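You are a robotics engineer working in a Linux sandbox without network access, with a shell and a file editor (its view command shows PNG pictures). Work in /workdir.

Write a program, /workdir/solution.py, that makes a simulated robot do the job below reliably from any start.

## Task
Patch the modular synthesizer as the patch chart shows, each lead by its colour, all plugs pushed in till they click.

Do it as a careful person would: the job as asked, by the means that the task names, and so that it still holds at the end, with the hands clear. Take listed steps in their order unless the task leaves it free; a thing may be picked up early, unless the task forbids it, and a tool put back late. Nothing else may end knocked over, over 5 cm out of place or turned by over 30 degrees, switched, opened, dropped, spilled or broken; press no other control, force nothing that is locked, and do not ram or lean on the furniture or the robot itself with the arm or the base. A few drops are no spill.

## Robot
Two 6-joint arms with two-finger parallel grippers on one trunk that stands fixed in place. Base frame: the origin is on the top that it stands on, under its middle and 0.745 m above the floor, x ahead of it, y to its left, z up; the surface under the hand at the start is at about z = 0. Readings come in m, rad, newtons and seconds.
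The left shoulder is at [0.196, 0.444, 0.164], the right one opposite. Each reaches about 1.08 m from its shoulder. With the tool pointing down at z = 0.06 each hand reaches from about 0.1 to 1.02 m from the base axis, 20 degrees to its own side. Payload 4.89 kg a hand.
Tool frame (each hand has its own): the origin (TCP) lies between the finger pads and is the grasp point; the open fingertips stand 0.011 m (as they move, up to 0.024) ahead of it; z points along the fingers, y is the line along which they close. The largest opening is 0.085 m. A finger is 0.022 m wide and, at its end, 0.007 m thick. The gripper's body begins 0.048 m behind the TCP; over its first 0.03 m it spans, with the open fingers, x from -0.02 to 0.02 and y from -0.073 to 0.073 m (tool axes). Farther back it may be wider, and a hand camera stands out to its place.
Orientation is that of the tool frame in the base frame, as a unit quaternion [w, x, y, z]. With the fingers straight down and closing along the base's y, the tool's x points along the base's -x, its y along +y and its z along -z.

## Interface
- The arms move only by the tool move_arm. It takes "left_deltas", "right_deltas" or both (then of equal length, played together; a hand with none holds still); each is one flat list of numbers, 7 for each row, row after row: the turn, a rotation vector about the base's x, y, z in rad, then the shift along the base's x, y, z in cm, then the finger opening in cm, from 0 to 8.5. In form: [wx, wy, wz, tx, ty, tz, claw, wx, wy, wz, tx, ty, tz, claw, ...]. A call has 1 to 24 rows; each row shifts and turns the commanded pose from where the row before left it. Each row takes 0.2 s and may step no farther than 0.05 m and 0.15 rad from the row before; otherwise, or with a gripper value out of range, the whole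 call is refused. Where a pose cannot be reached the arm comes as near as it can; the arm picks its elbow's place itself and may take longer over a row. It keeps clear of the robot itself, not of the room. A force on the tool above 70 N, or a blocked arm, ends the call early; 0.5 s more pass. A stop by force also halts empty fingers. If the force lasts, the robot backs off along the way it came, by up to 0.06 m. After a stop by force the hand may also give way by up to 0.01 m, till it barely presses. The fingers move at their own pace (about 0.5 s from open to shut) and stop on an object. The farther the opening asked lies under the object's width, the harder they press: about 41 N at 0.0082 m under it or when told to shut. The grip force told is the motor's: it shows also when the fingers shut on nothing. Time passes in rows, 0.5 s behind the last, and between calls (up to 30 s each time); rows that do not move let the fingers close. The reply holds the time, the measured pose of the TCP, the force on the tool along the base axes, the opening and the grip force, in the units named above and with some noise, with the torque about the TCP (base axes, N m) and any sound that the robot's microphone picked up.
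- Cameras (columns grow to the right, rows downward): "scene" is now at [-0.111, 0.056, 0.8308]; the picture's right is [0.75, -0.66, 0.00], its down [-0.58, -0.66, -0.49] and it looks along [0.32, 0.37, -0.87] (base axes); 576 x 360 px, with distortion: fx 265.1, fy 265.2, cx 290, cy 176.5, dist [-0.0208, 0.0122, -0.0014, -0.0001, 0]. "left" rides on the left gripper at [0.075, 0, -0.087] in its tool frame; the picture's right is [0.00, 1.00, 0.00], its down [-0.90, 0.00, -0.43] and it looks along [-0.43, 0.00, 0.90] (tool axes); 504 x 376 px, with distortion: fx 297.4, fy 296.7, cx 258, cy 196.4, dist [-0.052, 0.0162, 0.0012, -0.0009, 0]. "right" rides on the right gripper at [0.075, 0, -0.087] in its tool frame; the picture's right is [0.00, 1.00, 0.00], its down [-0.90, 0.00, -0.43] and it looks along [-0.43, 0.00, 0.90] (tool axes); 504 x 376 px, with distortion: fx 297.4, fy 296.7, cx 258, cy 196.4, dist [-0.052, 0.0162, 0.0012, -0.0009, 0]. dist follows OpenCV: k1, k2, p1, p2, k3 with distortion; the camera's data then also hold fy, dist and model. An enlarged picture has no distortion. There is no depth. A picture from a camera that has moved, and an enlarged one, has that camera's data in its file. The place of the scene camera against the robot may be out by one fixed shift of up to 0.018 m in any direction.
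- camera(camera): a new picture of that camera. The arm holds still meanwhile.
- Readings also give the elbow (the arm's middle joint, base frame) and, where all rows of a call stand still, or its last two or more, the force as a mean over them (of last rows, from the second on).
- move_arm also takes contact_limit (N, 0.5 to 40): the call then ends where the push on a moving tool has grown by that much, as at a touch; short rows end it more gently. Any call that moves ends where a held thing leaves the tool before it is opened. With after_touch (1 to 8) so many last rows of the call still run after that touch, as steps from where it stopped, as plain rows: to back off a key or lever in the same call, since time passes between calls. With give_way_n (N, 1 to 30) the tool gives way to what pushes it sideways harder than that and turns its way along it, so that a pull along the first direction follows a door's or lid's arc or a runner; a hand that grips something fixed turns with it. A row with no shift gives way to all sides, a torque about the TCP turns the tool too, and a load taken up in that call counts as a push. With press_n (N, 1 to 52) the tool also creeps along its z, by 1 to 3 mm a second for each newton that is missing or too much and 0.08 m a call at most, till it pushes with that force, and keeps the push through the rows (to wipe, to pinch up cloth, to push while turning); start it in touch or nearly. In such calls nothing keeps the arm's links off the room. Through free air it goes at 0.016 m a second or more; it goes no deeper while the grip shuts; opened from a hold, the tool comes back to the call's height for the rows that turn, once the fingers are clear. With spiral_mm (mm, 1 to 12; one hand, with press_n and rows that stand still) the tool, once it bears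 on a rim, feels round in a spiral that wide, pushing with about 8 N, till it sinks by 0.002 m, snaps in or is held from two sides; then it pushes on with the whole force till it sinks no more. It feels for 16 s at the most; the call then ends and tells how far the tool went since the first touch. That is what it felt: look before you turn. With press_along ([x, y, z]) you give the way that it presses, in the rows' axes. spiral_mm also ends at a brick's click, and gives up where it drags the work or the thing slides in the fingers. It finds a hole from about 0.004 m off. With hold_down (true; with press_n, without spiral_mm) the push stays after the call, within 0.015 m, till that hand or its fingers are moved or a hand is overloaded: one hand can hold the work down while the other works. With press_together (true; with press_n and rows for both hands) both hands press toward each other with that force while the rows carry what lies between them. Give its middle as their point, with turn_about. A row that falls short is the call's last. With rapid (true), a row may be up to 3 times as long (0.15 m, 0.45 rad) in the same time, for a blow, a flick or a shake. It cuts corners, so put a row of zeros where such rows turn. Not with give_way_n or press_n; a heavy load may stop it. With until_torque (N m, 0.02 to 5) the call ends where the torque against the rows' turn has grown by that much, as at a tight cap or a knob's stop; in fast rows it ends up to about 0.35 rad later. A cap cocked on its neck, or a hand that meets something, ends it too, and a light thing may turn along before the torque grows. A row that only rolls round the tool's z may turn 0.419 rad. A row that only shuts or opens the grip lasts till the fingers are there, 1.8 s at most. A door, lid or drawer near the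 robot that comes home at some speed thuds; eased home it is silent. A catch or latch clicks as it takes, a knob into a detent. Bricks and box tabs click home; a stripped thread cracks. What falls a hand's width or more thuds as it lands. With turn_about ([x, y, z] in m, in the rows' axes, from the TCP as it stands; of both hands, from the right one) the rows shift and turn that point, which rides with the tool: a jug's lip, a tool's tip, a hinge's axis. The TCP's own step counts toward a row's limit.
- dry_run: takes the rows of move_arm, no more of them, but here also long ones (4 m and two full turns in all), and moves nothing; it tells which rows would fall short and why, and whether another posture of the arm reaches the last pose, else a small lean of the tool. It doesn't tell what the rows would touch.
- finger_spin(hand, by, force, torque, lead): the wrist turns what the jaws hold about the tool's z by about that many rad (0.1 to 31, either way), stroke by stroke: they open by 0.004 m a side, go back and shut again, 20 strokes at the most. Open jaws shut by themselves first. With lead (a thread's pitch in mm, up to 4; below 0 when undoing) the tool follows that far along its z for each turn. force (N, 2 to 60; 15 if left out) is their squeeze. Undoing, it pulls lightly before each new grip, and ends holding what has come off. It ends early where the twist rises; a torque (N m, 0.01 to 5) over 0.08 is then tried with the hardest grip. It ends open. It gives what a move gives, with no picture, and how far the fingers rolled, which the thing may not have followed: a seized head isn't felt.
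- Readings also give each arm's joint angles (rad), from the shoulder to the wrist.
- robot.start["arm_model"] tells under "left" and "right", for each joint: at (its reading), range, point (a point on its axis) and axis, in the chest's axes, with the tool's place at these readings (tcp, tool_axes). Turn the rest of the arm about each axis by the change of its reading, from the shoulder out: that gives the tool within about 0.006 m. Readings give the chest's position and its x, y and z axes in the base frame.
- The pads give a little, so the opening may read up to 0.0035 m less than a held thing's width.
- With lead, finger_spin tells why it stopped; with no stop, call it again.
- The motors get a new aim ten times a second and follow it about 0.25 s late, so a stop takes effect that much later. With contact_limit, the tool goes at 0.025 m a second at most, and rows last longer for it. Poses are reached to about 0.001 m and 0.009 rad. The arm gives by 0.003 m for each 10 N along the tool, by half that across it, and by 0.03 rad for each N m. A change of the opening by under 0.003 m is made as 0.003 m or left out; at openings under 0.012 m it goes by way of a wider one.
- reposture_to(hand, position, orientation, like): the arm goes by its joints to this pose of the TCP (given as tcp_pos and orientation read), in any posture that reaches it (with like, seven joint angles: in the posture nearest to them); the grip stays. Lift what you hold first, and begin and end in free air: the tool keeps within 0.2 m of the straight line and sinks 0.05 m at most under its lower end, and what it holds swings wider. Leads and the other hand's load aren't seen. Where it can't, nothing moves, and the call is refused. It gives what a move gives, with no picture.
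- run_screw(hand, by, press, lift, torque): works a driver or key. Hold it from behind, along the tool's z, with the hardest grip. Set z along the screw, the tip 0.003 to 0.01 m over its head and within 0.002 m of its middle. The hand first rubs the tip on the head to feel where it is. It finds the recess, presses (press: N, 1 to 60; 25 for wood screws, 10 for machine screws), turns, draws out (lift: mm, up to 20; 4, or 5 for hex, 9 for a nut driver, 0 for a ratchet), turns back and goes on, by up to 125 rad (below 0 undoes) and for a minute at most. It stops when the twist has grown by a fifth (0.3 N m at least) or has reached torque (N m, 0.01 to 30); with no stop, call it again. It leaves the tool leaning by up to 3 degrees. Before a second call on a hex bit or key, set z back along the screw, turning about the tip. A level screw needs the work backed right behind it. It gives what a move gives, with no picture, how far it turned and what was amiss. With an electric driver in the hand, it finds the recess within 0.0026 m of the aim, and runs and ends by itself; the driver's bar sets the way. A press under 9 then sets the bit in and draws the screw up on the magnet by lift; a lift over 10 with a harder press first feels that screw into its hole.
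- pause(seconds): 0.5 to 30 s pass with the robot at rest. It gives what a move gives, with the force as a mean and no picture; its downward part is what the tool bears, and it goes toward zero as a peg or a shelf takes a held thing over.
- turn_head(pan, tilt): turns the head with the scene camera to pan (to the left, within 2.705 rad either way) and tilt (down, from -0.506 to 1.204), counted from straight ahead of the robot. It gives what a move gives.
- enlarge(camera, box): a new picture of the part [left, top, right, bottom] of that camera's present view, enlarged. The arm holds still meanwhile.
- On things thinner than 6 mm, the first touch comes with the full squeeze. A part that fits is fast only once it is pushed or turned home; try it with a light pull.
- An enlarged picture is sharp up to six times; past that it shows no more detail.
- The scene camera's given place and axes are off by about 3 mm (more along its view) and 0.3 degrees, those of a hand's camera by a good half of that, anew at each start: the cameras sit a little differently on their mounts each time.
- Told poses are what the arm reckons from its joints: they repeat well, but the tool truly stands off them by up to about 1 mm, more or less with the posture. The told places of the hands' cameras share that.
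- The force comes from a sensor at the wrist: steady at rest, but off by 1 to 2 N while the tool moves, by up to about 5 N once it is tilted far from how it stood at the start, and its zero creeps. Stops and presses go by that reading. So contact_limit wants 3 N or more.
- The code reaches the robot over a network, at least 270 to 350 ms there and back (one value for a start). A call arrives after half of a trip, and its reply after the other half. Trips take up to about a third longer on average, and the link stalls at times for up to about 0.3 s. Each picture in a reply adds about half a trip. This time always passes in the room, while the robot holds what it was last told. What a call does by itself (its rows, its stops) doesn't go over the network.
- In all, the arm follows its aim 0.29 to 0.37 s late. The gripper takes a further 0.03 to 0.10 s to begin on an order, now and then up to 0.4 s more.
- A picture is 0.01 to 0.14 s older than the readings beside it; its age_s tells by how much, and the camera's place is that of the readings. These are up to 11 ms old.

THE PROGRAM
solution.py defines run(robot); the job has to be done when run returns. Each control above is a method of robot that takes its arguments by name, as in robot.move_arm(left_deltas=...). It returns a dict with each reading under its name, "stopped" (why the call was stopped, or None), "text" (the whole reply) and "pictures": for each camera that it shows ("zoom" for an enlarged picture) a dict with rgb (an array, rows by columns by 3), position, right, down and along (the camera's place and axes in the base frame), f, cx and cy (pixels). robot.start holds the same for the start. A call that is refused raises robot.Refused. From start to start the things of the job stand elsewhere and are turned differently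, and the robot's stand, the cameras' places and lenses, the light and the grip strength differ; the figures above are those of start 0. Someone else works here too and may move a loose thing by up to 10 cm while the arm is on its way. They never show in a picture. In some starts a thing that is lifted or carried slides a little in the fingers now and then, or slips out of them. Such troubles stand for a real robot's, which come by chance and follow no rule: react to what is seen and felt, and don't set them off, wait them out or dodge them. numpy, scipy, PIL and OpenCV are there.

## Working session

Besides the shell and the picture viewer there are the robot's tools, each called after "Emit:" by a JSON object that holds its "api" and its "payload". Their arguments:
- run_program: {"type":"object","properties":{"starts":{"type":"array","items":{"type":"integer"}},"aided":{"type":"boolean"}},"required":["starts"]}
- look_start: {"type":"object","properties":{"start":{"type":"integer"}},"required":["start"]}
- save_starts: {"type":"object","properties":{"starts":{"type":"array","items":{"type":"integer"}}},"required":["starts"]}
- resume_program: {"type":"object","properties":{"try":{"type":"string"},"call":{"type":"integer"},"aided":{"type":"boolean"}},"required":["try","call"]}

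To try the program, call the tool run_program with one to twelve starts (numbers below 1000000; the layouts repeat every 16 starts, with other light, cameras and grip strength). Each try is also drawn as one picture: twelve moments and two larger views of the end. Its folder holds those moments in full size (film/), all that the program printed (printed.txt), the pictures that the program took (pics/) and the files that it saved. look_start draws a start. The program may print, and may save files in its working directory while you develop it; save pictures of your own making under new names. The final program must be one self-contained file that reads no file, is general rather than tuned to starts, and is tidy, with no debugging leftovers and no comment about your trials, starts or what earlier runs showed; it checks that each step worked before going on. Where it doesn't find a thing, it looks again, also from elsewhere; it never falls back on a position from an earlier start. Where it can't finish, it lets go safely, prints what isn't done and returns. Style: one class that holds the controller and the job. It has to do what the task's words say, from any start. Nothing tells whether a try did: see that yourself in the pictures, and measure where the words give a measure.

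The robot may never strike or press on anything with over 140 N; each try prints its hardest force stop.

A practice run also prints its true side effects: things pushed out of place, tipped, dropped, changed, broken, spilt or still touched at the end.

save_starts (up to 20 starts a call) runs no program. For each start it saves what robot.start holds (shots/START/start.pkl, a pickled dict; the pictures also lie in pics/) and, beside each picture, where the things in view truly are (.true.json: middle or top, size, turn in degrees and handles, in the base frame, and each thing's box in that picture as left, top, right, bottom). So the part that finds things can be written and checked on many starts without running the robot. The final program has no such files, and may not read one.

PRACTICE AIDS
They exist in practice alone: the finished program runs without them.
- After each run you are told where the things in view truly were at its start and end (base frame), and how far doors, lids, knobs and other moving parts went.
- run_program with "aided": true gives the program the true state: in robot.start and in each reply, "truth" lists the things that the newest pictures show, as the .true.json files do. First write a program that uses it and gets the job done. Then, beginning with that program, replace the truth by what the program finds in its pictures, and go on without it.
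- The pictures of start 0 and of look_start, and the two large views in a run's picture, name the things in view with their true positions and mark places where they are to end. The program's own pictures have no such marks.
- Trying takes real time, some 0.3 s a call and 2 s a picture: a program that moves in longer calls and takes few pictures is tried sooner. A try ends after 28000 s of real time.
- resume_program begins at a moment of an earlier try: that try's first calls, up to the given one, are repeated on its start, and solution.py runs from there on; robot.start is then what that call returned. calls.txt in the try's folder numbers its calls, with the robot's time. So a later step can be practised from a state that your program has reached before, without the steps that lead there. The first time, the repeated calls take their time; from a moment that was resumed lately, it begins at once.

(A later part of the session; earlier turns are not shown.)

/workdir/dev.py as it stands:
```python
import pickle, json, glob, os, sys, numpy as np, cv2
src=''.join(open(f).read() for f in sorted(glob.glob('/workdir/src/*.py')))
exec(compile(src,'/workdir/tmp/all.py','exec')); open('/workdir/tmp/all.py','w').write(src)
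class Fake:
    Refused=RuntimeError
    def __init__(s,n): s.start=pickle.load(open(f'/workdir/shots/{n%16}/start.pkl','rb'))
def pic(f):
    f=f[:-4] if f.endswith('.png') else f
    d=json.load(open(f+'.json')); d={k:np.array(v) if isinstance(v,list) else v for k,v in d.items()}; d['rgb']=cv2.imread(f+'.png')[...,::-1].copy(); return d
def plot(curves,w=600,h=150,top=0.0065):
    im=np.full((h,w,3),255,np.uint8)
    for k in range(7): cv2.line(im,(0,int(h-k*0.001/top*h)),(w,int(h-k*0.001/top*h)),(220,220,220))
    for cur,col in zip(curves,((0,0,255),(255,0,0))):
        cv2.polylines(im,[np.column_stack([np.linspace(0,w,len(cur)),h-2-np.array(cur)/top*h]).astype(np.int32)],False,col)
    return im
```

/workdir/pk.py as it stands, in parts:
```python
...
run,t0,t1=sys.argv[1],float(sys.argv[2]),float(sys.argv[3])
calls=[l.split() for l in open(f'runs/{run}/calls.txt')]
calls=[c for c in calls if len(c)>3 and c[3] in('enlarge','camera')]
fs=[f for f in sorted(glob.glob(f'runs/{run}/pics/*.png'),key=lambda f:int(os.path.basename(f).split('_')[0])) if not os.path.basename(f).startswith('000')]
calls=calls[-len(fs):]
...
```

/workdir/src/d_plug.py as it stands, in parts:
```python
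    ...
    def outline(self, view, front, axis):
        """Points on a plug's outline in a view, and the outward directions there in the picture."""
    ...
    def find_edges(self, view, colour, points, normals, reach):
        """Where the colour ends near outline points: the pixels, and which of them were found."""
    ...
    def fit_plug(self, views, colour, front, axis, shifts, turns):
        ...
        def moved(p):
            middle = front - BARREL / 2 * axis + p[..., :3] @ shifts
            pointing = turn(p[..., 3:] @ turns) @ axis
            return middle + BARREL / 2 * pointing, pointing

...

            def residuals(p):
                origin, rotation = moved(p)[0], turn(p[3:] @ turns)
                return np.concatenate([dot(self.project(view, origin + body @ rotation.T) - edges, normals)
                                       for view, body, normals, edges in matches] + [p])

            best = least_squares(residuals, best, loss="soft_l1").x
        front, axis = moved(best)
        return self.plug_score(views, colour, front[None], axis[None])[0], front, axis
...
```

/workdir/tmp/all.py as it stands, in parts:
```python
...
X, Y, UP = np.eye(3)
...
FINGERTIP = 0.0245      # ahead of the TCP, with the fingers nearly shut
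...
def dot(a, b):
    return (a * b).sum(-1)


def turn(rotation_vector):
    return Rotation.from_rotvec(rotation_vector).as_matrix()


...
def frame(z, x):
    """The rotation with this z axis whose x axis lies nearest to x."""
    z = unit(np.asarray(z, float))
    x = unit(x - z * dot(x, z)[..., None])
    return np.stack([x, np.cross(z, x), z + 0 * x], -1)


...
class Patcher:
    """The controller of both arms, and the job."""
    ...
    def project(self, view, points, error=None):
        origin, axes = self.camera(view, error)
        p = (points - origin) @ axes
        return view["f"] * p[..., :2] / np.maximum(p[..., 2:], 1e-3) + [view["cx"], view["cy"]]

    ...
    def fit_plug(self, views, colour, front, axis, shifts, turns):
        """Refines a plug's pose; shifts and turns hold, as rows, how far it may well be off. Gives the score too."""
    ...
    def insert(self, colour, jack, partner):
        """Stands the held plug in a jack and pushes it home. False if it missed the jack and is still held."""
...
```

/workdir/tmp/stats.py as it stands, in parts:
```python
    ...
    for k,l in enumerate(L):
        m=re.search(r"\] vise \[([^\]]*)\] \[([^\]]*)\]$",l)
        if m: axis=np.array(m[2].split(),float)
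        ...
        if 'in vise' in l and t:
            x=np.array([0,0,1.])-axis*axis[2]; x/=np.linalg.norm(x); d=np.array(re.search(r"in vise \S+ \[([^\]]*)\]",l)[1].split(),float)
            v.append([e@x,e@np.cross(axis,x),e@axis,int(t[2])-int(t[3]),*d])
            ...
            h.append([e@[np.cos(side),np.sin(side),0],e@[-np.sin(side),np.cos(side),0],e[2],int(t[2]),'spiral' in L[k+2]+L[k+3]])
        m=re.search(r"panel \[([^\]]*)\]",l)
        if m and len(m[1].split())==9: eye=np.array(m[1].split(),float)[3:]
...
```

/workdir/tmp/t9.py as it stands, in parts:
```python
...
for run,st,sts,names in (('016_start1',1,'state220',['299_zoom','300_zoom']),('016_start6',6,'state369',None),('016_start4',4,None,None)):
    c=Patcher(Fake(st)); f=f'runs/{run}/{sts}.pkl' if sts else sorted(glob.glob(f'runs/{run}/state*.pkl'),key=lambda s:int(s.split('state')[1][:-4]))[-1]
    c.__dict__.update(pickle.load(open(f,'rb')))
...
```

View /workdir/tmp/m.png

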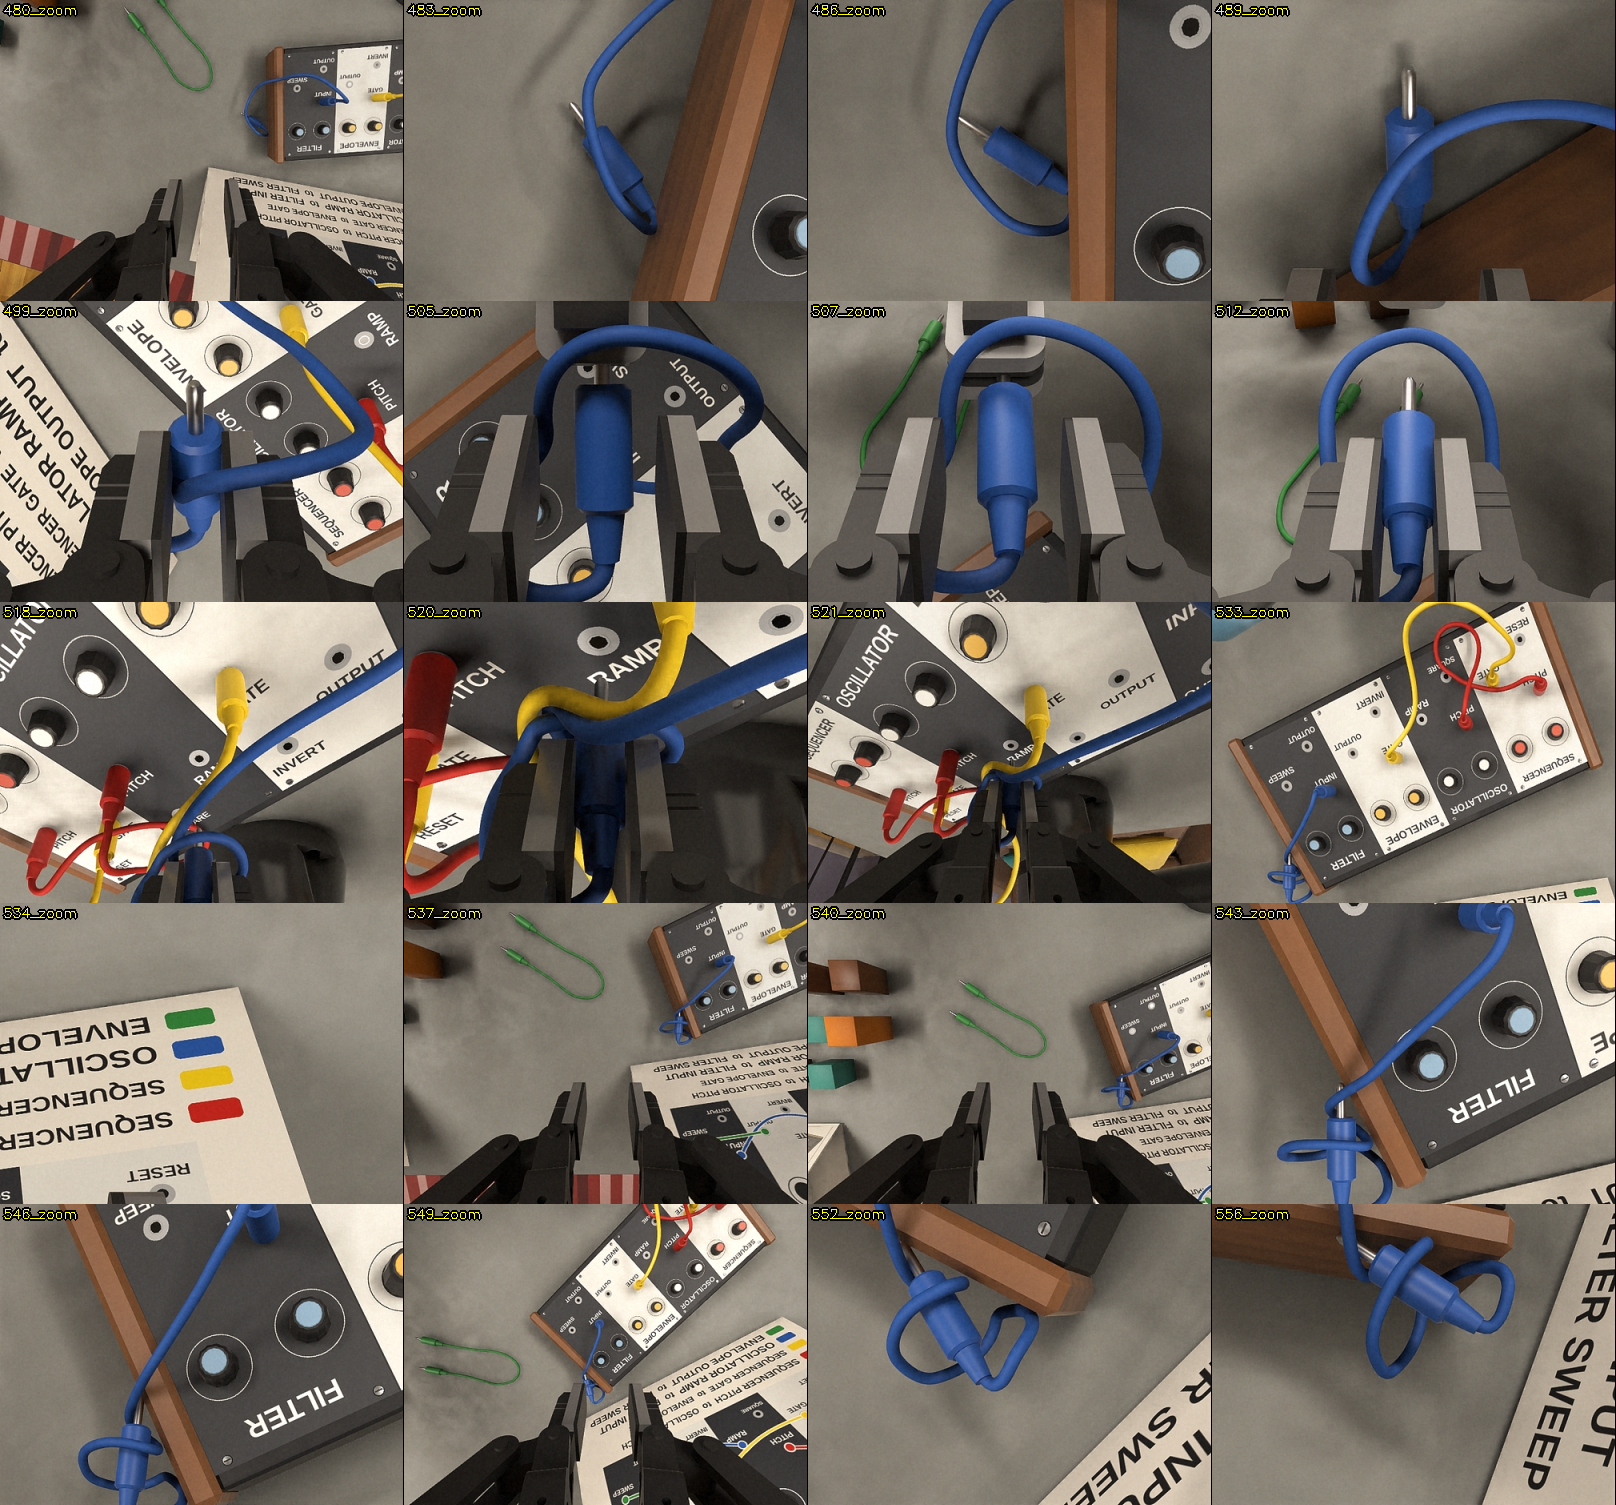

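```bash
cd /workdir && cat > tmp/vise_set.py <<'E'
# collects in-vise view pairs with the truth (old estimate + logged error)
import sys,re,subprocess; sys.path.insert(0,'/workdir')
from dev import *
out=[]
for f in sorted(glob.glob('runs/022_start*/log.txt')):
    run=f.split('/')[1]; n=int(run.split('start')[1]); L=open(f).read().split('\n')
    calls=[l.split() for l in open(f'runs/{run}/calls.txt')]; calls=[c for c in calls if len(c)>3 and c[3] in('enlarge','camera')]
    fs=[f for f in sorted(glob.glob(f'runs/{run}/pics/*.png'),key=lambda f:int(os.path.basename(f).split('_')[0])) if not os.path.basename(f).startswith('000')]
    calls=calls[-len(fs):]; T=np.array([float(c[1]) for c in calls])
    c=Patcher(Fake(n)); states=sorted(int(s.split('state')[1][:-4]) for s in glob.glob(f'runs/{run}/state*.pkl'))
    for k,l in enumerate(L):
        if '=====' in l: colour=l.split()[2]
        m=re.match(r"\[\d+\] call (\d+)",l)
        if m: c.__dict__.update(pickle.load(open(f'runs/{run}/state{m[1]}.pkl','rb')))
        m=re.search(r"panel \[([^\]]*)\]",l)
        if m and len(m[1].split())==9: c.eye_error=np.array(m[1].split(),float)[3:]/1000
        m=re.search(r"\] vise \[([^\]]*)\] \[([^\]]*)\]$",l)
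        if m: axis=np.array(m[2].split(),float)
        m=re.search(r"\] vise \[([^\]]*)\] F",l)
        if m: front=np.array(m[1].split(),float)-(FINGERTIP+0.004)*axis
        t=re.search(r"true-est', \[([^\]]*)\], 'tilt', (\d+), (\d+)",l)
        if 'in vise' in l and t:
            tt=float(l[1:l.index(']')]); i=np.flatnonzero(T<tt+0.6)[-1]
            V=[pic(fs[i-1]),pic(fs[i])]
            s,a,b=c.fit_plug(V,colour,front,axis,0.002*np.eye(3),frame(axis,UP).T*[[0.1],[0.02],[0.001]])
            d=np.array(re.search(r"in vise \S+ \[([^\]]*)\]",l)[1].split(),float)/1000
            seen=front+frame(axis,UP)@d
            if np.linalg.norm(seen-a)>0.0006: print('differs',run,tt,s,(seen-a)*1000); continue
            out.append(dict(n=n,colour=colour,files=[fs[i-1],fs[i]],front=front,axis=axis,eye=c.eye_error,white=c.white,centre=a-0.011*b+np.array(t[1].split(','),float)/1000,tilt=int(t[2])))
pickle.dump(out,open('tmp/vise_set.pkl','wb')); print(len(out))
E
python3 tmp/vise_set.py; cat > tmp/vise_eval.py <<'E'
import sys; sys.path.insert(0,'/workdir')
from dev import *
D=pickle.load(open('tmp/vise_set.pkl','rb')); c=Patcher(Fake(0)); E=[]
for d in D:
    c.eye_error=d['eye']; c.white=d['white']; F=frame(d['axis'],UP)
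    s,a,b=c.fit_plug([pic(f) for f in d['files']],d['colour'],d['front'],d['axis'],0.002*np.eye(3),F.T*[[0.1],[0.02],[0.001]])
    e=(d['centre']-(a-0.011*b))@F*1000; t=d['tilt']-np.degrees(np.arccos(-b[2])); E.append([*e,t,e[0]+25*np.radians(t),s])
E=np.array(E); print(np.median(E,0),E.std(0),np.abs(E).max(0))
E
python3 tmp/vise_eval.py
```

```text
differs 022_start16 190.0 1.0 [ 0.3849 -0.3051 -1.228 ]
differs 022_start16 286.0 1.0 [ 0.2536  0.6961 -0.2255]
differs 022_start16 388.0 1.0 [ 0.2018  0.1172 -1.1953]
differs 022_start16 634.0 0.96875 [ 0.4149 -0.0171 -0.7461]
differs 022_start16 737.0 0.9941075262096193 [ 0.6095 -0.2514 -0.6988]
differs 022_start16 833.0 1.0 [-0.6758 -0.08   -0.3031]
differs 022_start17 380.0 0.6310693918623858 [ 0.2631 -1.5203  0.0767]
differs 022_start17 387.0 0.6273554832086019 [ 0.2096 -0.3876  0.4405]
differs 022_start18 92.0 0.9547922797501087 [-0.1782  0.508   1.9483]
differs 022_start18 292.0 0.96875 [0.9306 0.6512 2.4011]
differs 022_start18 398.0 1.0 [0.2369 0.7573 0.0834]
differs 022_start18 489.0 1.0 [-0.327  -0.1853 -0.5176]
differs 022_start18 604.0 1.0 [ 0.2584 -0.7129  0.9187]
differs 022_start18 703.0 0.9998416552941004 [-0.5956 -0.073  -0.8513]
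differs 022_start18 800.0 0.9900561580434442 [0.1886 0.4881 2.5656]
differs 022_start19 187.0 1.0 [ 0.6547 -0.5835 -0.0978]
differs 022_start19 282.0 1.0 [-0.7592  0.5692  0.9206]
differs 022_start19 333.0 0.9375 [-0.2511  0.4512 -0.4989]
differs 022_start19 457.0 1.0 [-0.0797 -0.0892  0.8682]
differs 022_start24 89.0 0.984775553457439 [ 0.841  -1.224  -0.6934]
differs 022_start24 192.0 0.9375 [-0.4557 -0.2089  0.5122]
differs 022_start24 389.0 1.0 [-0.3901 -0.2543 -0.5304]
differs 022_start24 597.0 0.9902279200032353 [0.7668 0.1665 0.3642]
differs 022_start24 785.0 0.96875 [ 0.404  -0.661  -0.2101]
differs 022_start26 89.0 1.0 [-0.1766 -0.0844  1.238 ]
differs 022_start26 194.0 1.0 [ 0.3084  0.0567 -2.0385]
differs 022_start26 293.0 1.0 [-0.7114  0.1359 -0.4465]
differs 022_start26 345.0 1.0 [ 0.6061  0.5496 -0.3035]
differs 022_start26 450.0 1.0 [-0.6207 -0.6948 -0.6061]
differs 022_start26 546.0 1.0 [-0.4421 -0.5398 -0.4252]
differs 022_start28 89.0 0.9837527321651578 [0.1908 0.3977 1.0542]
differs 022_start28 194.0 1.0 [-0.616   0.0847  1.2854]
differs 022_start28 290.0 1.0 [0.9897 0.6602 0.4774]
differs 022_start28 341.0 0.9501648566219956 [-0.4653  1.0153  0.5855]
differs 022_start28 442.0 1.0 [0.0219 1.069  2.227 ]
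differs 022_start28 536.0 0.9988993091715707 [0.8069 0.2837 2.8777]
differs 022_start28 667.0 1.0 [-0.8286  0.1019  0.599 ]
differs 022_start28 779.0 0.9060919483502705 [ 0.9638 -0.5586  1.3437]
differs 022_start31 98.0 1.0 [ 0.5831 -0.0166 -1.3169]
differs 022_start31 199.0 0.9935046401806176 [ 0.1599 -0.0875  1.2312]
differs 022_start31 296.0 1.0 [-0.8335  0.4466  0.6141]
differs 022_start31 347.0 1.0 [ 0.2328  0.0444 -1.5019]
differs 022_start31 444.0 1.0 [-0.1844 -0.3444 -1.2126]
differs 022_start31 737.0 0.969105826690793 [-0.2605  0.1254 -0.9812]
differs 022_start31 829.0 1.0 [0.7972 0.1106 1.2117]
differs 022_start31 922.0 0.9999999619192548 [-0.0147 -0.44   -1.0082]
13
[-0.5631 -0.5028  0.5278 -0.3256 -0.9665  1.    ] [0.3469 0.3777 0.6089 1.0349 0.6023 0.0269] [1.1936 1.2575 2.0728 2.7091 1.8346 1.    ]
```

```bash
cd /workdir && sed -i 's/>0.0006: print/>0.004 or s<0.85: print/; s/front=front,axis=axis/front=a+0.001*np.random.randn(3),axis=axis/' tmp/vise_set.py && python3 tmp/vise_set.py && python3 tmp/vise_eval.py && cp -r src tmp/src_022 && python3 - <<'E'
import re
p='/workdir/src/d_plug.py'; s=open(p).read()
s=s.replace("""            def residuals(p):
                origin, rotation = moved(p)[0], turn(p[3:] @ turns)
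                return np.concatenate([dot(self.project(view, origin + body @ rotation.T) - edges, normals)
                                       for view, body, normals, edges in matches] + [p])

            best = least_squares(residuals, best, loss="soft_l1").x
""","""            def residuals(p):       # the last number is by how much blur swells the shape
                origin, rotation = moved(p[:6])[0], turn(p[3:6] @ turns)
                return np.concatenate([dot(self.project(view, origin + body @ rotation.T) - edges, normals) + p[6]
                                       for view, body, normals, edges in matches] + [p])

            best = least_squares(residuals, np.r_[best, 0], loss="soft_l1").x[:6]
""")
open(p,'w').write(s)
E
python3 tmp/vise_eval.py
```

```text
differs 022_start17 380.0 0.6310693918623858 [ 0.2631 -1.5203  0.0767]
differs 022_start17 387.0 0.6273554832086019 [ 0.2096 -0.3876  0.4405]
57
[-0.8125 -0.3943  0.4884 -0.3922 -1.0529  1.    ] [0.6158 0.4908 0.584  1.8958 0.9529 0.0237] [2.4944 1.2551 2.1851 9.0946 4.1898 1.    ]
[-0.6177 -0.3953  0.5148 -0.7018 -0.9927  1.    ] [0.687  0.4906 0.5869 1.4931 0.9896 0.0212] [3.111  1.2539 2.3061 6.7519 5.1893 1.    ]
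```

```bash
cd /workdir && cp tmp/src_022/d_plug.py src/d_plug.py && cat >> tmp/vise_eval.py <<'E'
k=np.argsort(-np.abs(E[:,4]-np.median(E[:,4])))[:6]
ims=[]
for i in k:
    d=D[i]; print(d['n'],d['colour'],d['files'][0],E[i].round(2),d['tilt'],np.degrees(np.arccos(-d['axis'][2])).round(1))
    c.eye_error=d['eye']; c.white=d['white']; F=frame(d['axis'],UP); V=[pic(f) for f in d['files']]
    s,a,b=c.fit_plug(V,d['colour'],d['front'],d['axis'],0.002*np.eye(3),F.T*[[0.1],[0.02],[0.001]])
    for v in V:
        im=v['rgb'].copy(); P,N=c.outline(v,a,b); ed,fo=c.find_edges(v,d['colour'],P,N,0.0006)
        for u in c.project(v,P): cv2.circle(im,u.round().astype(int).tolist(),1,(255,0,255),-1)
        for u in ed[fo]: cv2.circle(im,u.round().astype(int).tolist(),1,(0,255,255),-1)
        ims.append(im[20:,100:400])
cv2.imwrite('tmp/m.png',np.vstack([np.hstack(ims[:6]),np.hstack(ims[6:])])[...,::-1])
E
python3 tmp/vise_eval.py
```

```text
[-0.8125 -0.3943  0.4884 -0.3922 -1.0529  1.    ] [0.6158 0.4908 0.584  1.8958 0.9529 0.0237] [2.4944 1.2551 2.1851 9.0946 4.1898 1.    ]
28 blue runs/022_start28/pics/505_zoom.png [-2.49  0.1   2.09 -3.89 -4.19  0.91] 100 98.6
18 green runs/022_start18/pics/502_zoom.png [-1.04 -0.75  0.15  6.93  1.98  0.99] 99 98.6
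28 yellow runs/022_start28/pics/196_zoom.png [ 0.59  0.6   0.04 -9.09 -3.38  0.94] 110 110.1
18 blue runs/022_start18/pics/391_zoom.png [-2.32 -0.59  0.26 -0.5  -2.54  1.  ] 100 98.6
18 red runs/022_start18/pics/064_zoom.png [-0.47 -0.6  -0.28  1.93  0.38  0.96] 111 110.1
24 green runs/022_start24/pics/509_zoom.png [-1.46  0.04  1.24 -2.16 -2.4   0.97] 98 98.6
```

View /workdir/tmp/m.png

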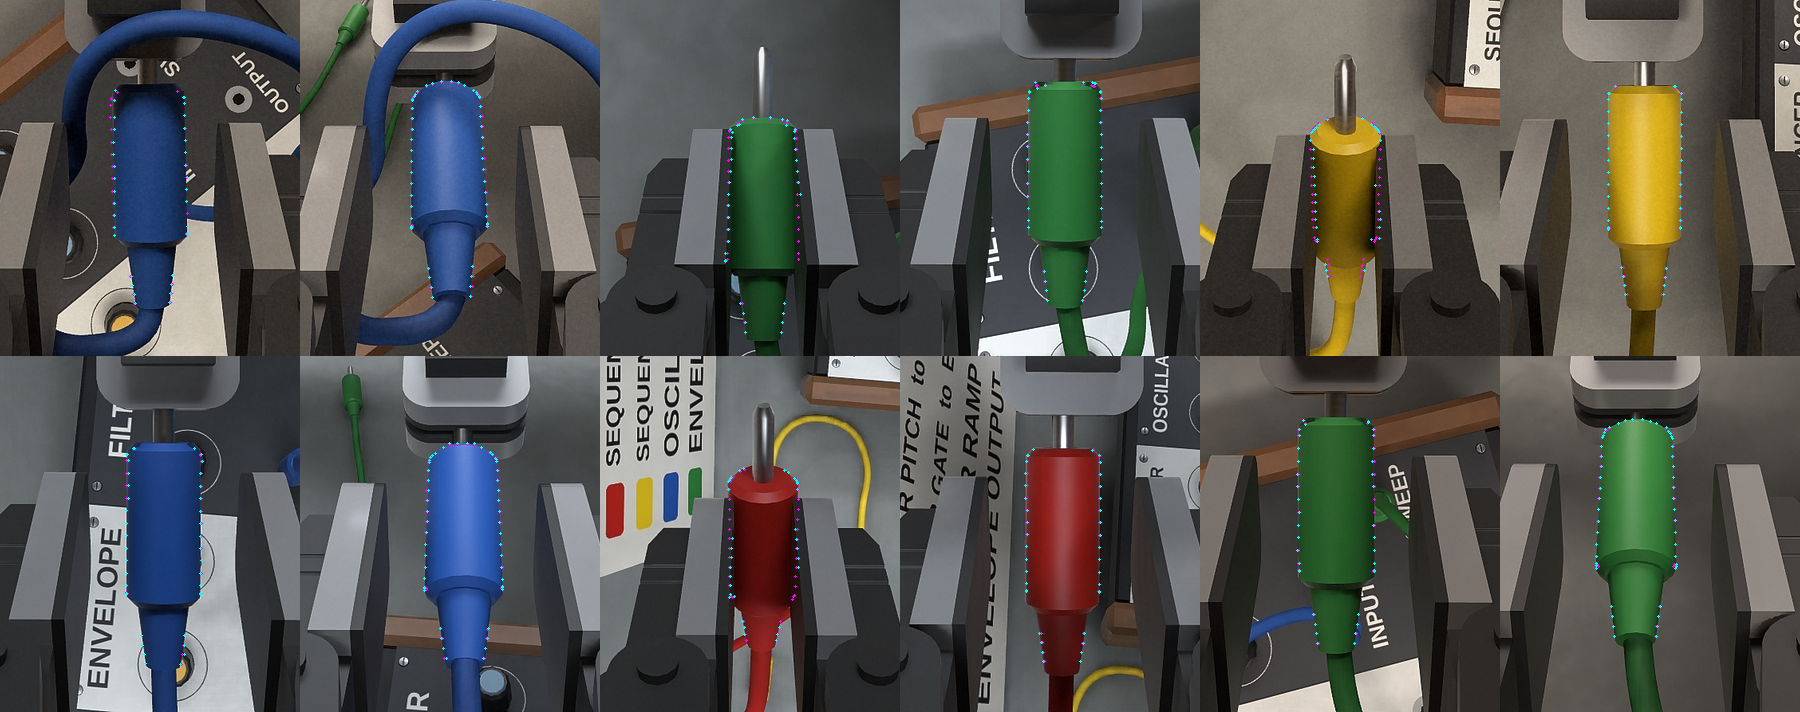

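```bash
cd /workdir && python3 - <<'E'
p='tmp/vise_set.py'; s=open(p).read()
s=s.replace("i=np.flatnonzero(T<tt+0.6)[-1]","i=np.flatnonzero(T<tt+0.6)[-1]; i=max((j for j in (i-1,i,i+1) if j<len(fs) and abs(T[j]-tt)<2),key=lambda j:pic(fs[j])['along']@axis)")
s=s.replace("front=a+0.001*np.random.randn(3),axis=axis","front=seen-frame(axis,UP)@d*0 if 0 else a-frame(axis,UP)@d,axis=axis")
open(p,'w').write(s)
E
python3 tmp/vise_set.py; cat > tmp/vise_eval.py <<'E'
import sys; sys.path.insert(0,'/workdir')
from dev import *
D=pickle.load(open('tmp/vise_set.pkl','rb')); c=Patcher(Fake(0))
for d in D: d['V']=[pic(f) for f in d['files']]
E=np.array([[*((d['centre']-(d['front']-0.011*d['axis']))@frame(d['axis'],UP)*1000),d['tilt']-np.degrees(np.arccos(-d['axis'][2]))] for d in D]); print('prior',np.median(E,0),E.std(0))
for su,st in ((2,0.02),(2,0.005),(0.7,0.005),(0.4,0.003)):
  E=[]
  for d in D:
    c.eye_error=d['eye']; c.white=d['white']; F=frame(d['axis'],UP)
    s,a,b=c.fit_plug(d['V'],d['colour'],d['front'],d['axis'],F.T*[[su/1000],[0.002],[0.002]],F.T*[[0.1],[st],[0.001]])
    e=(d['centre']-(a-0.011*b))@F*1000; t=d['tilt']-np.degrees(np.arccos(-b[2])); E.append([*e,t,e[0]+25*np.radians(t),s])
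  E=np.array(E); print(su,st,np.median(E,0),E.std(0),np.abs(E).max(0))
E
python3 tmp/vise_eval.py
```

```text
differs 022_start17 380.0 0.6310693918623858 [ 0.2631 -1.5203  0.0767]
differs 022_start17 387.0 0.6273554832086019 [ 0.2096 -0.3876  0.4405]
57
prior [-0.4048 -0.0699  0.1469  0.4078] [0.5889 0.4251 0.7233 0.4111]
2 0.02 [-0.6216 -0.3993  0.4868 -0.6343 -1.0326  1.    ] [0.592  0.4908 0.564  1.1494 0.8323 0.0222] [2.4446 1.2576 2.0776 4.3988 4.1628 1.    ]
2 0.005 [-0.7429 -0.3966  0.4877  0.3553 -0.5859  1.    ] [0.5807 0.4908 0.5347 0.4066 0.5765 0.0226] [2.3438 1.2577 2.0009 1.3566 2.3644 1.    ]
0.7 0.005 [-0.7048 -0.3951  0.4328  0.3505 -0.5806  1.    ] [0.5419 0.4901 0.5386 0.4079 0.5598 0.0248] [2.3003 1.2576 1.9332 1.377  2.3359 1.    ]
0.4 0.003 [-0.7187 -0.3945  0.4562  0.3848 -0.5662  1.    ] [0.5472 0.4904 0.5374 0.4089 0.5471 0.0227] [2.2531 1.2575 1.8187 1.3856 2.2743 1.    ]
```

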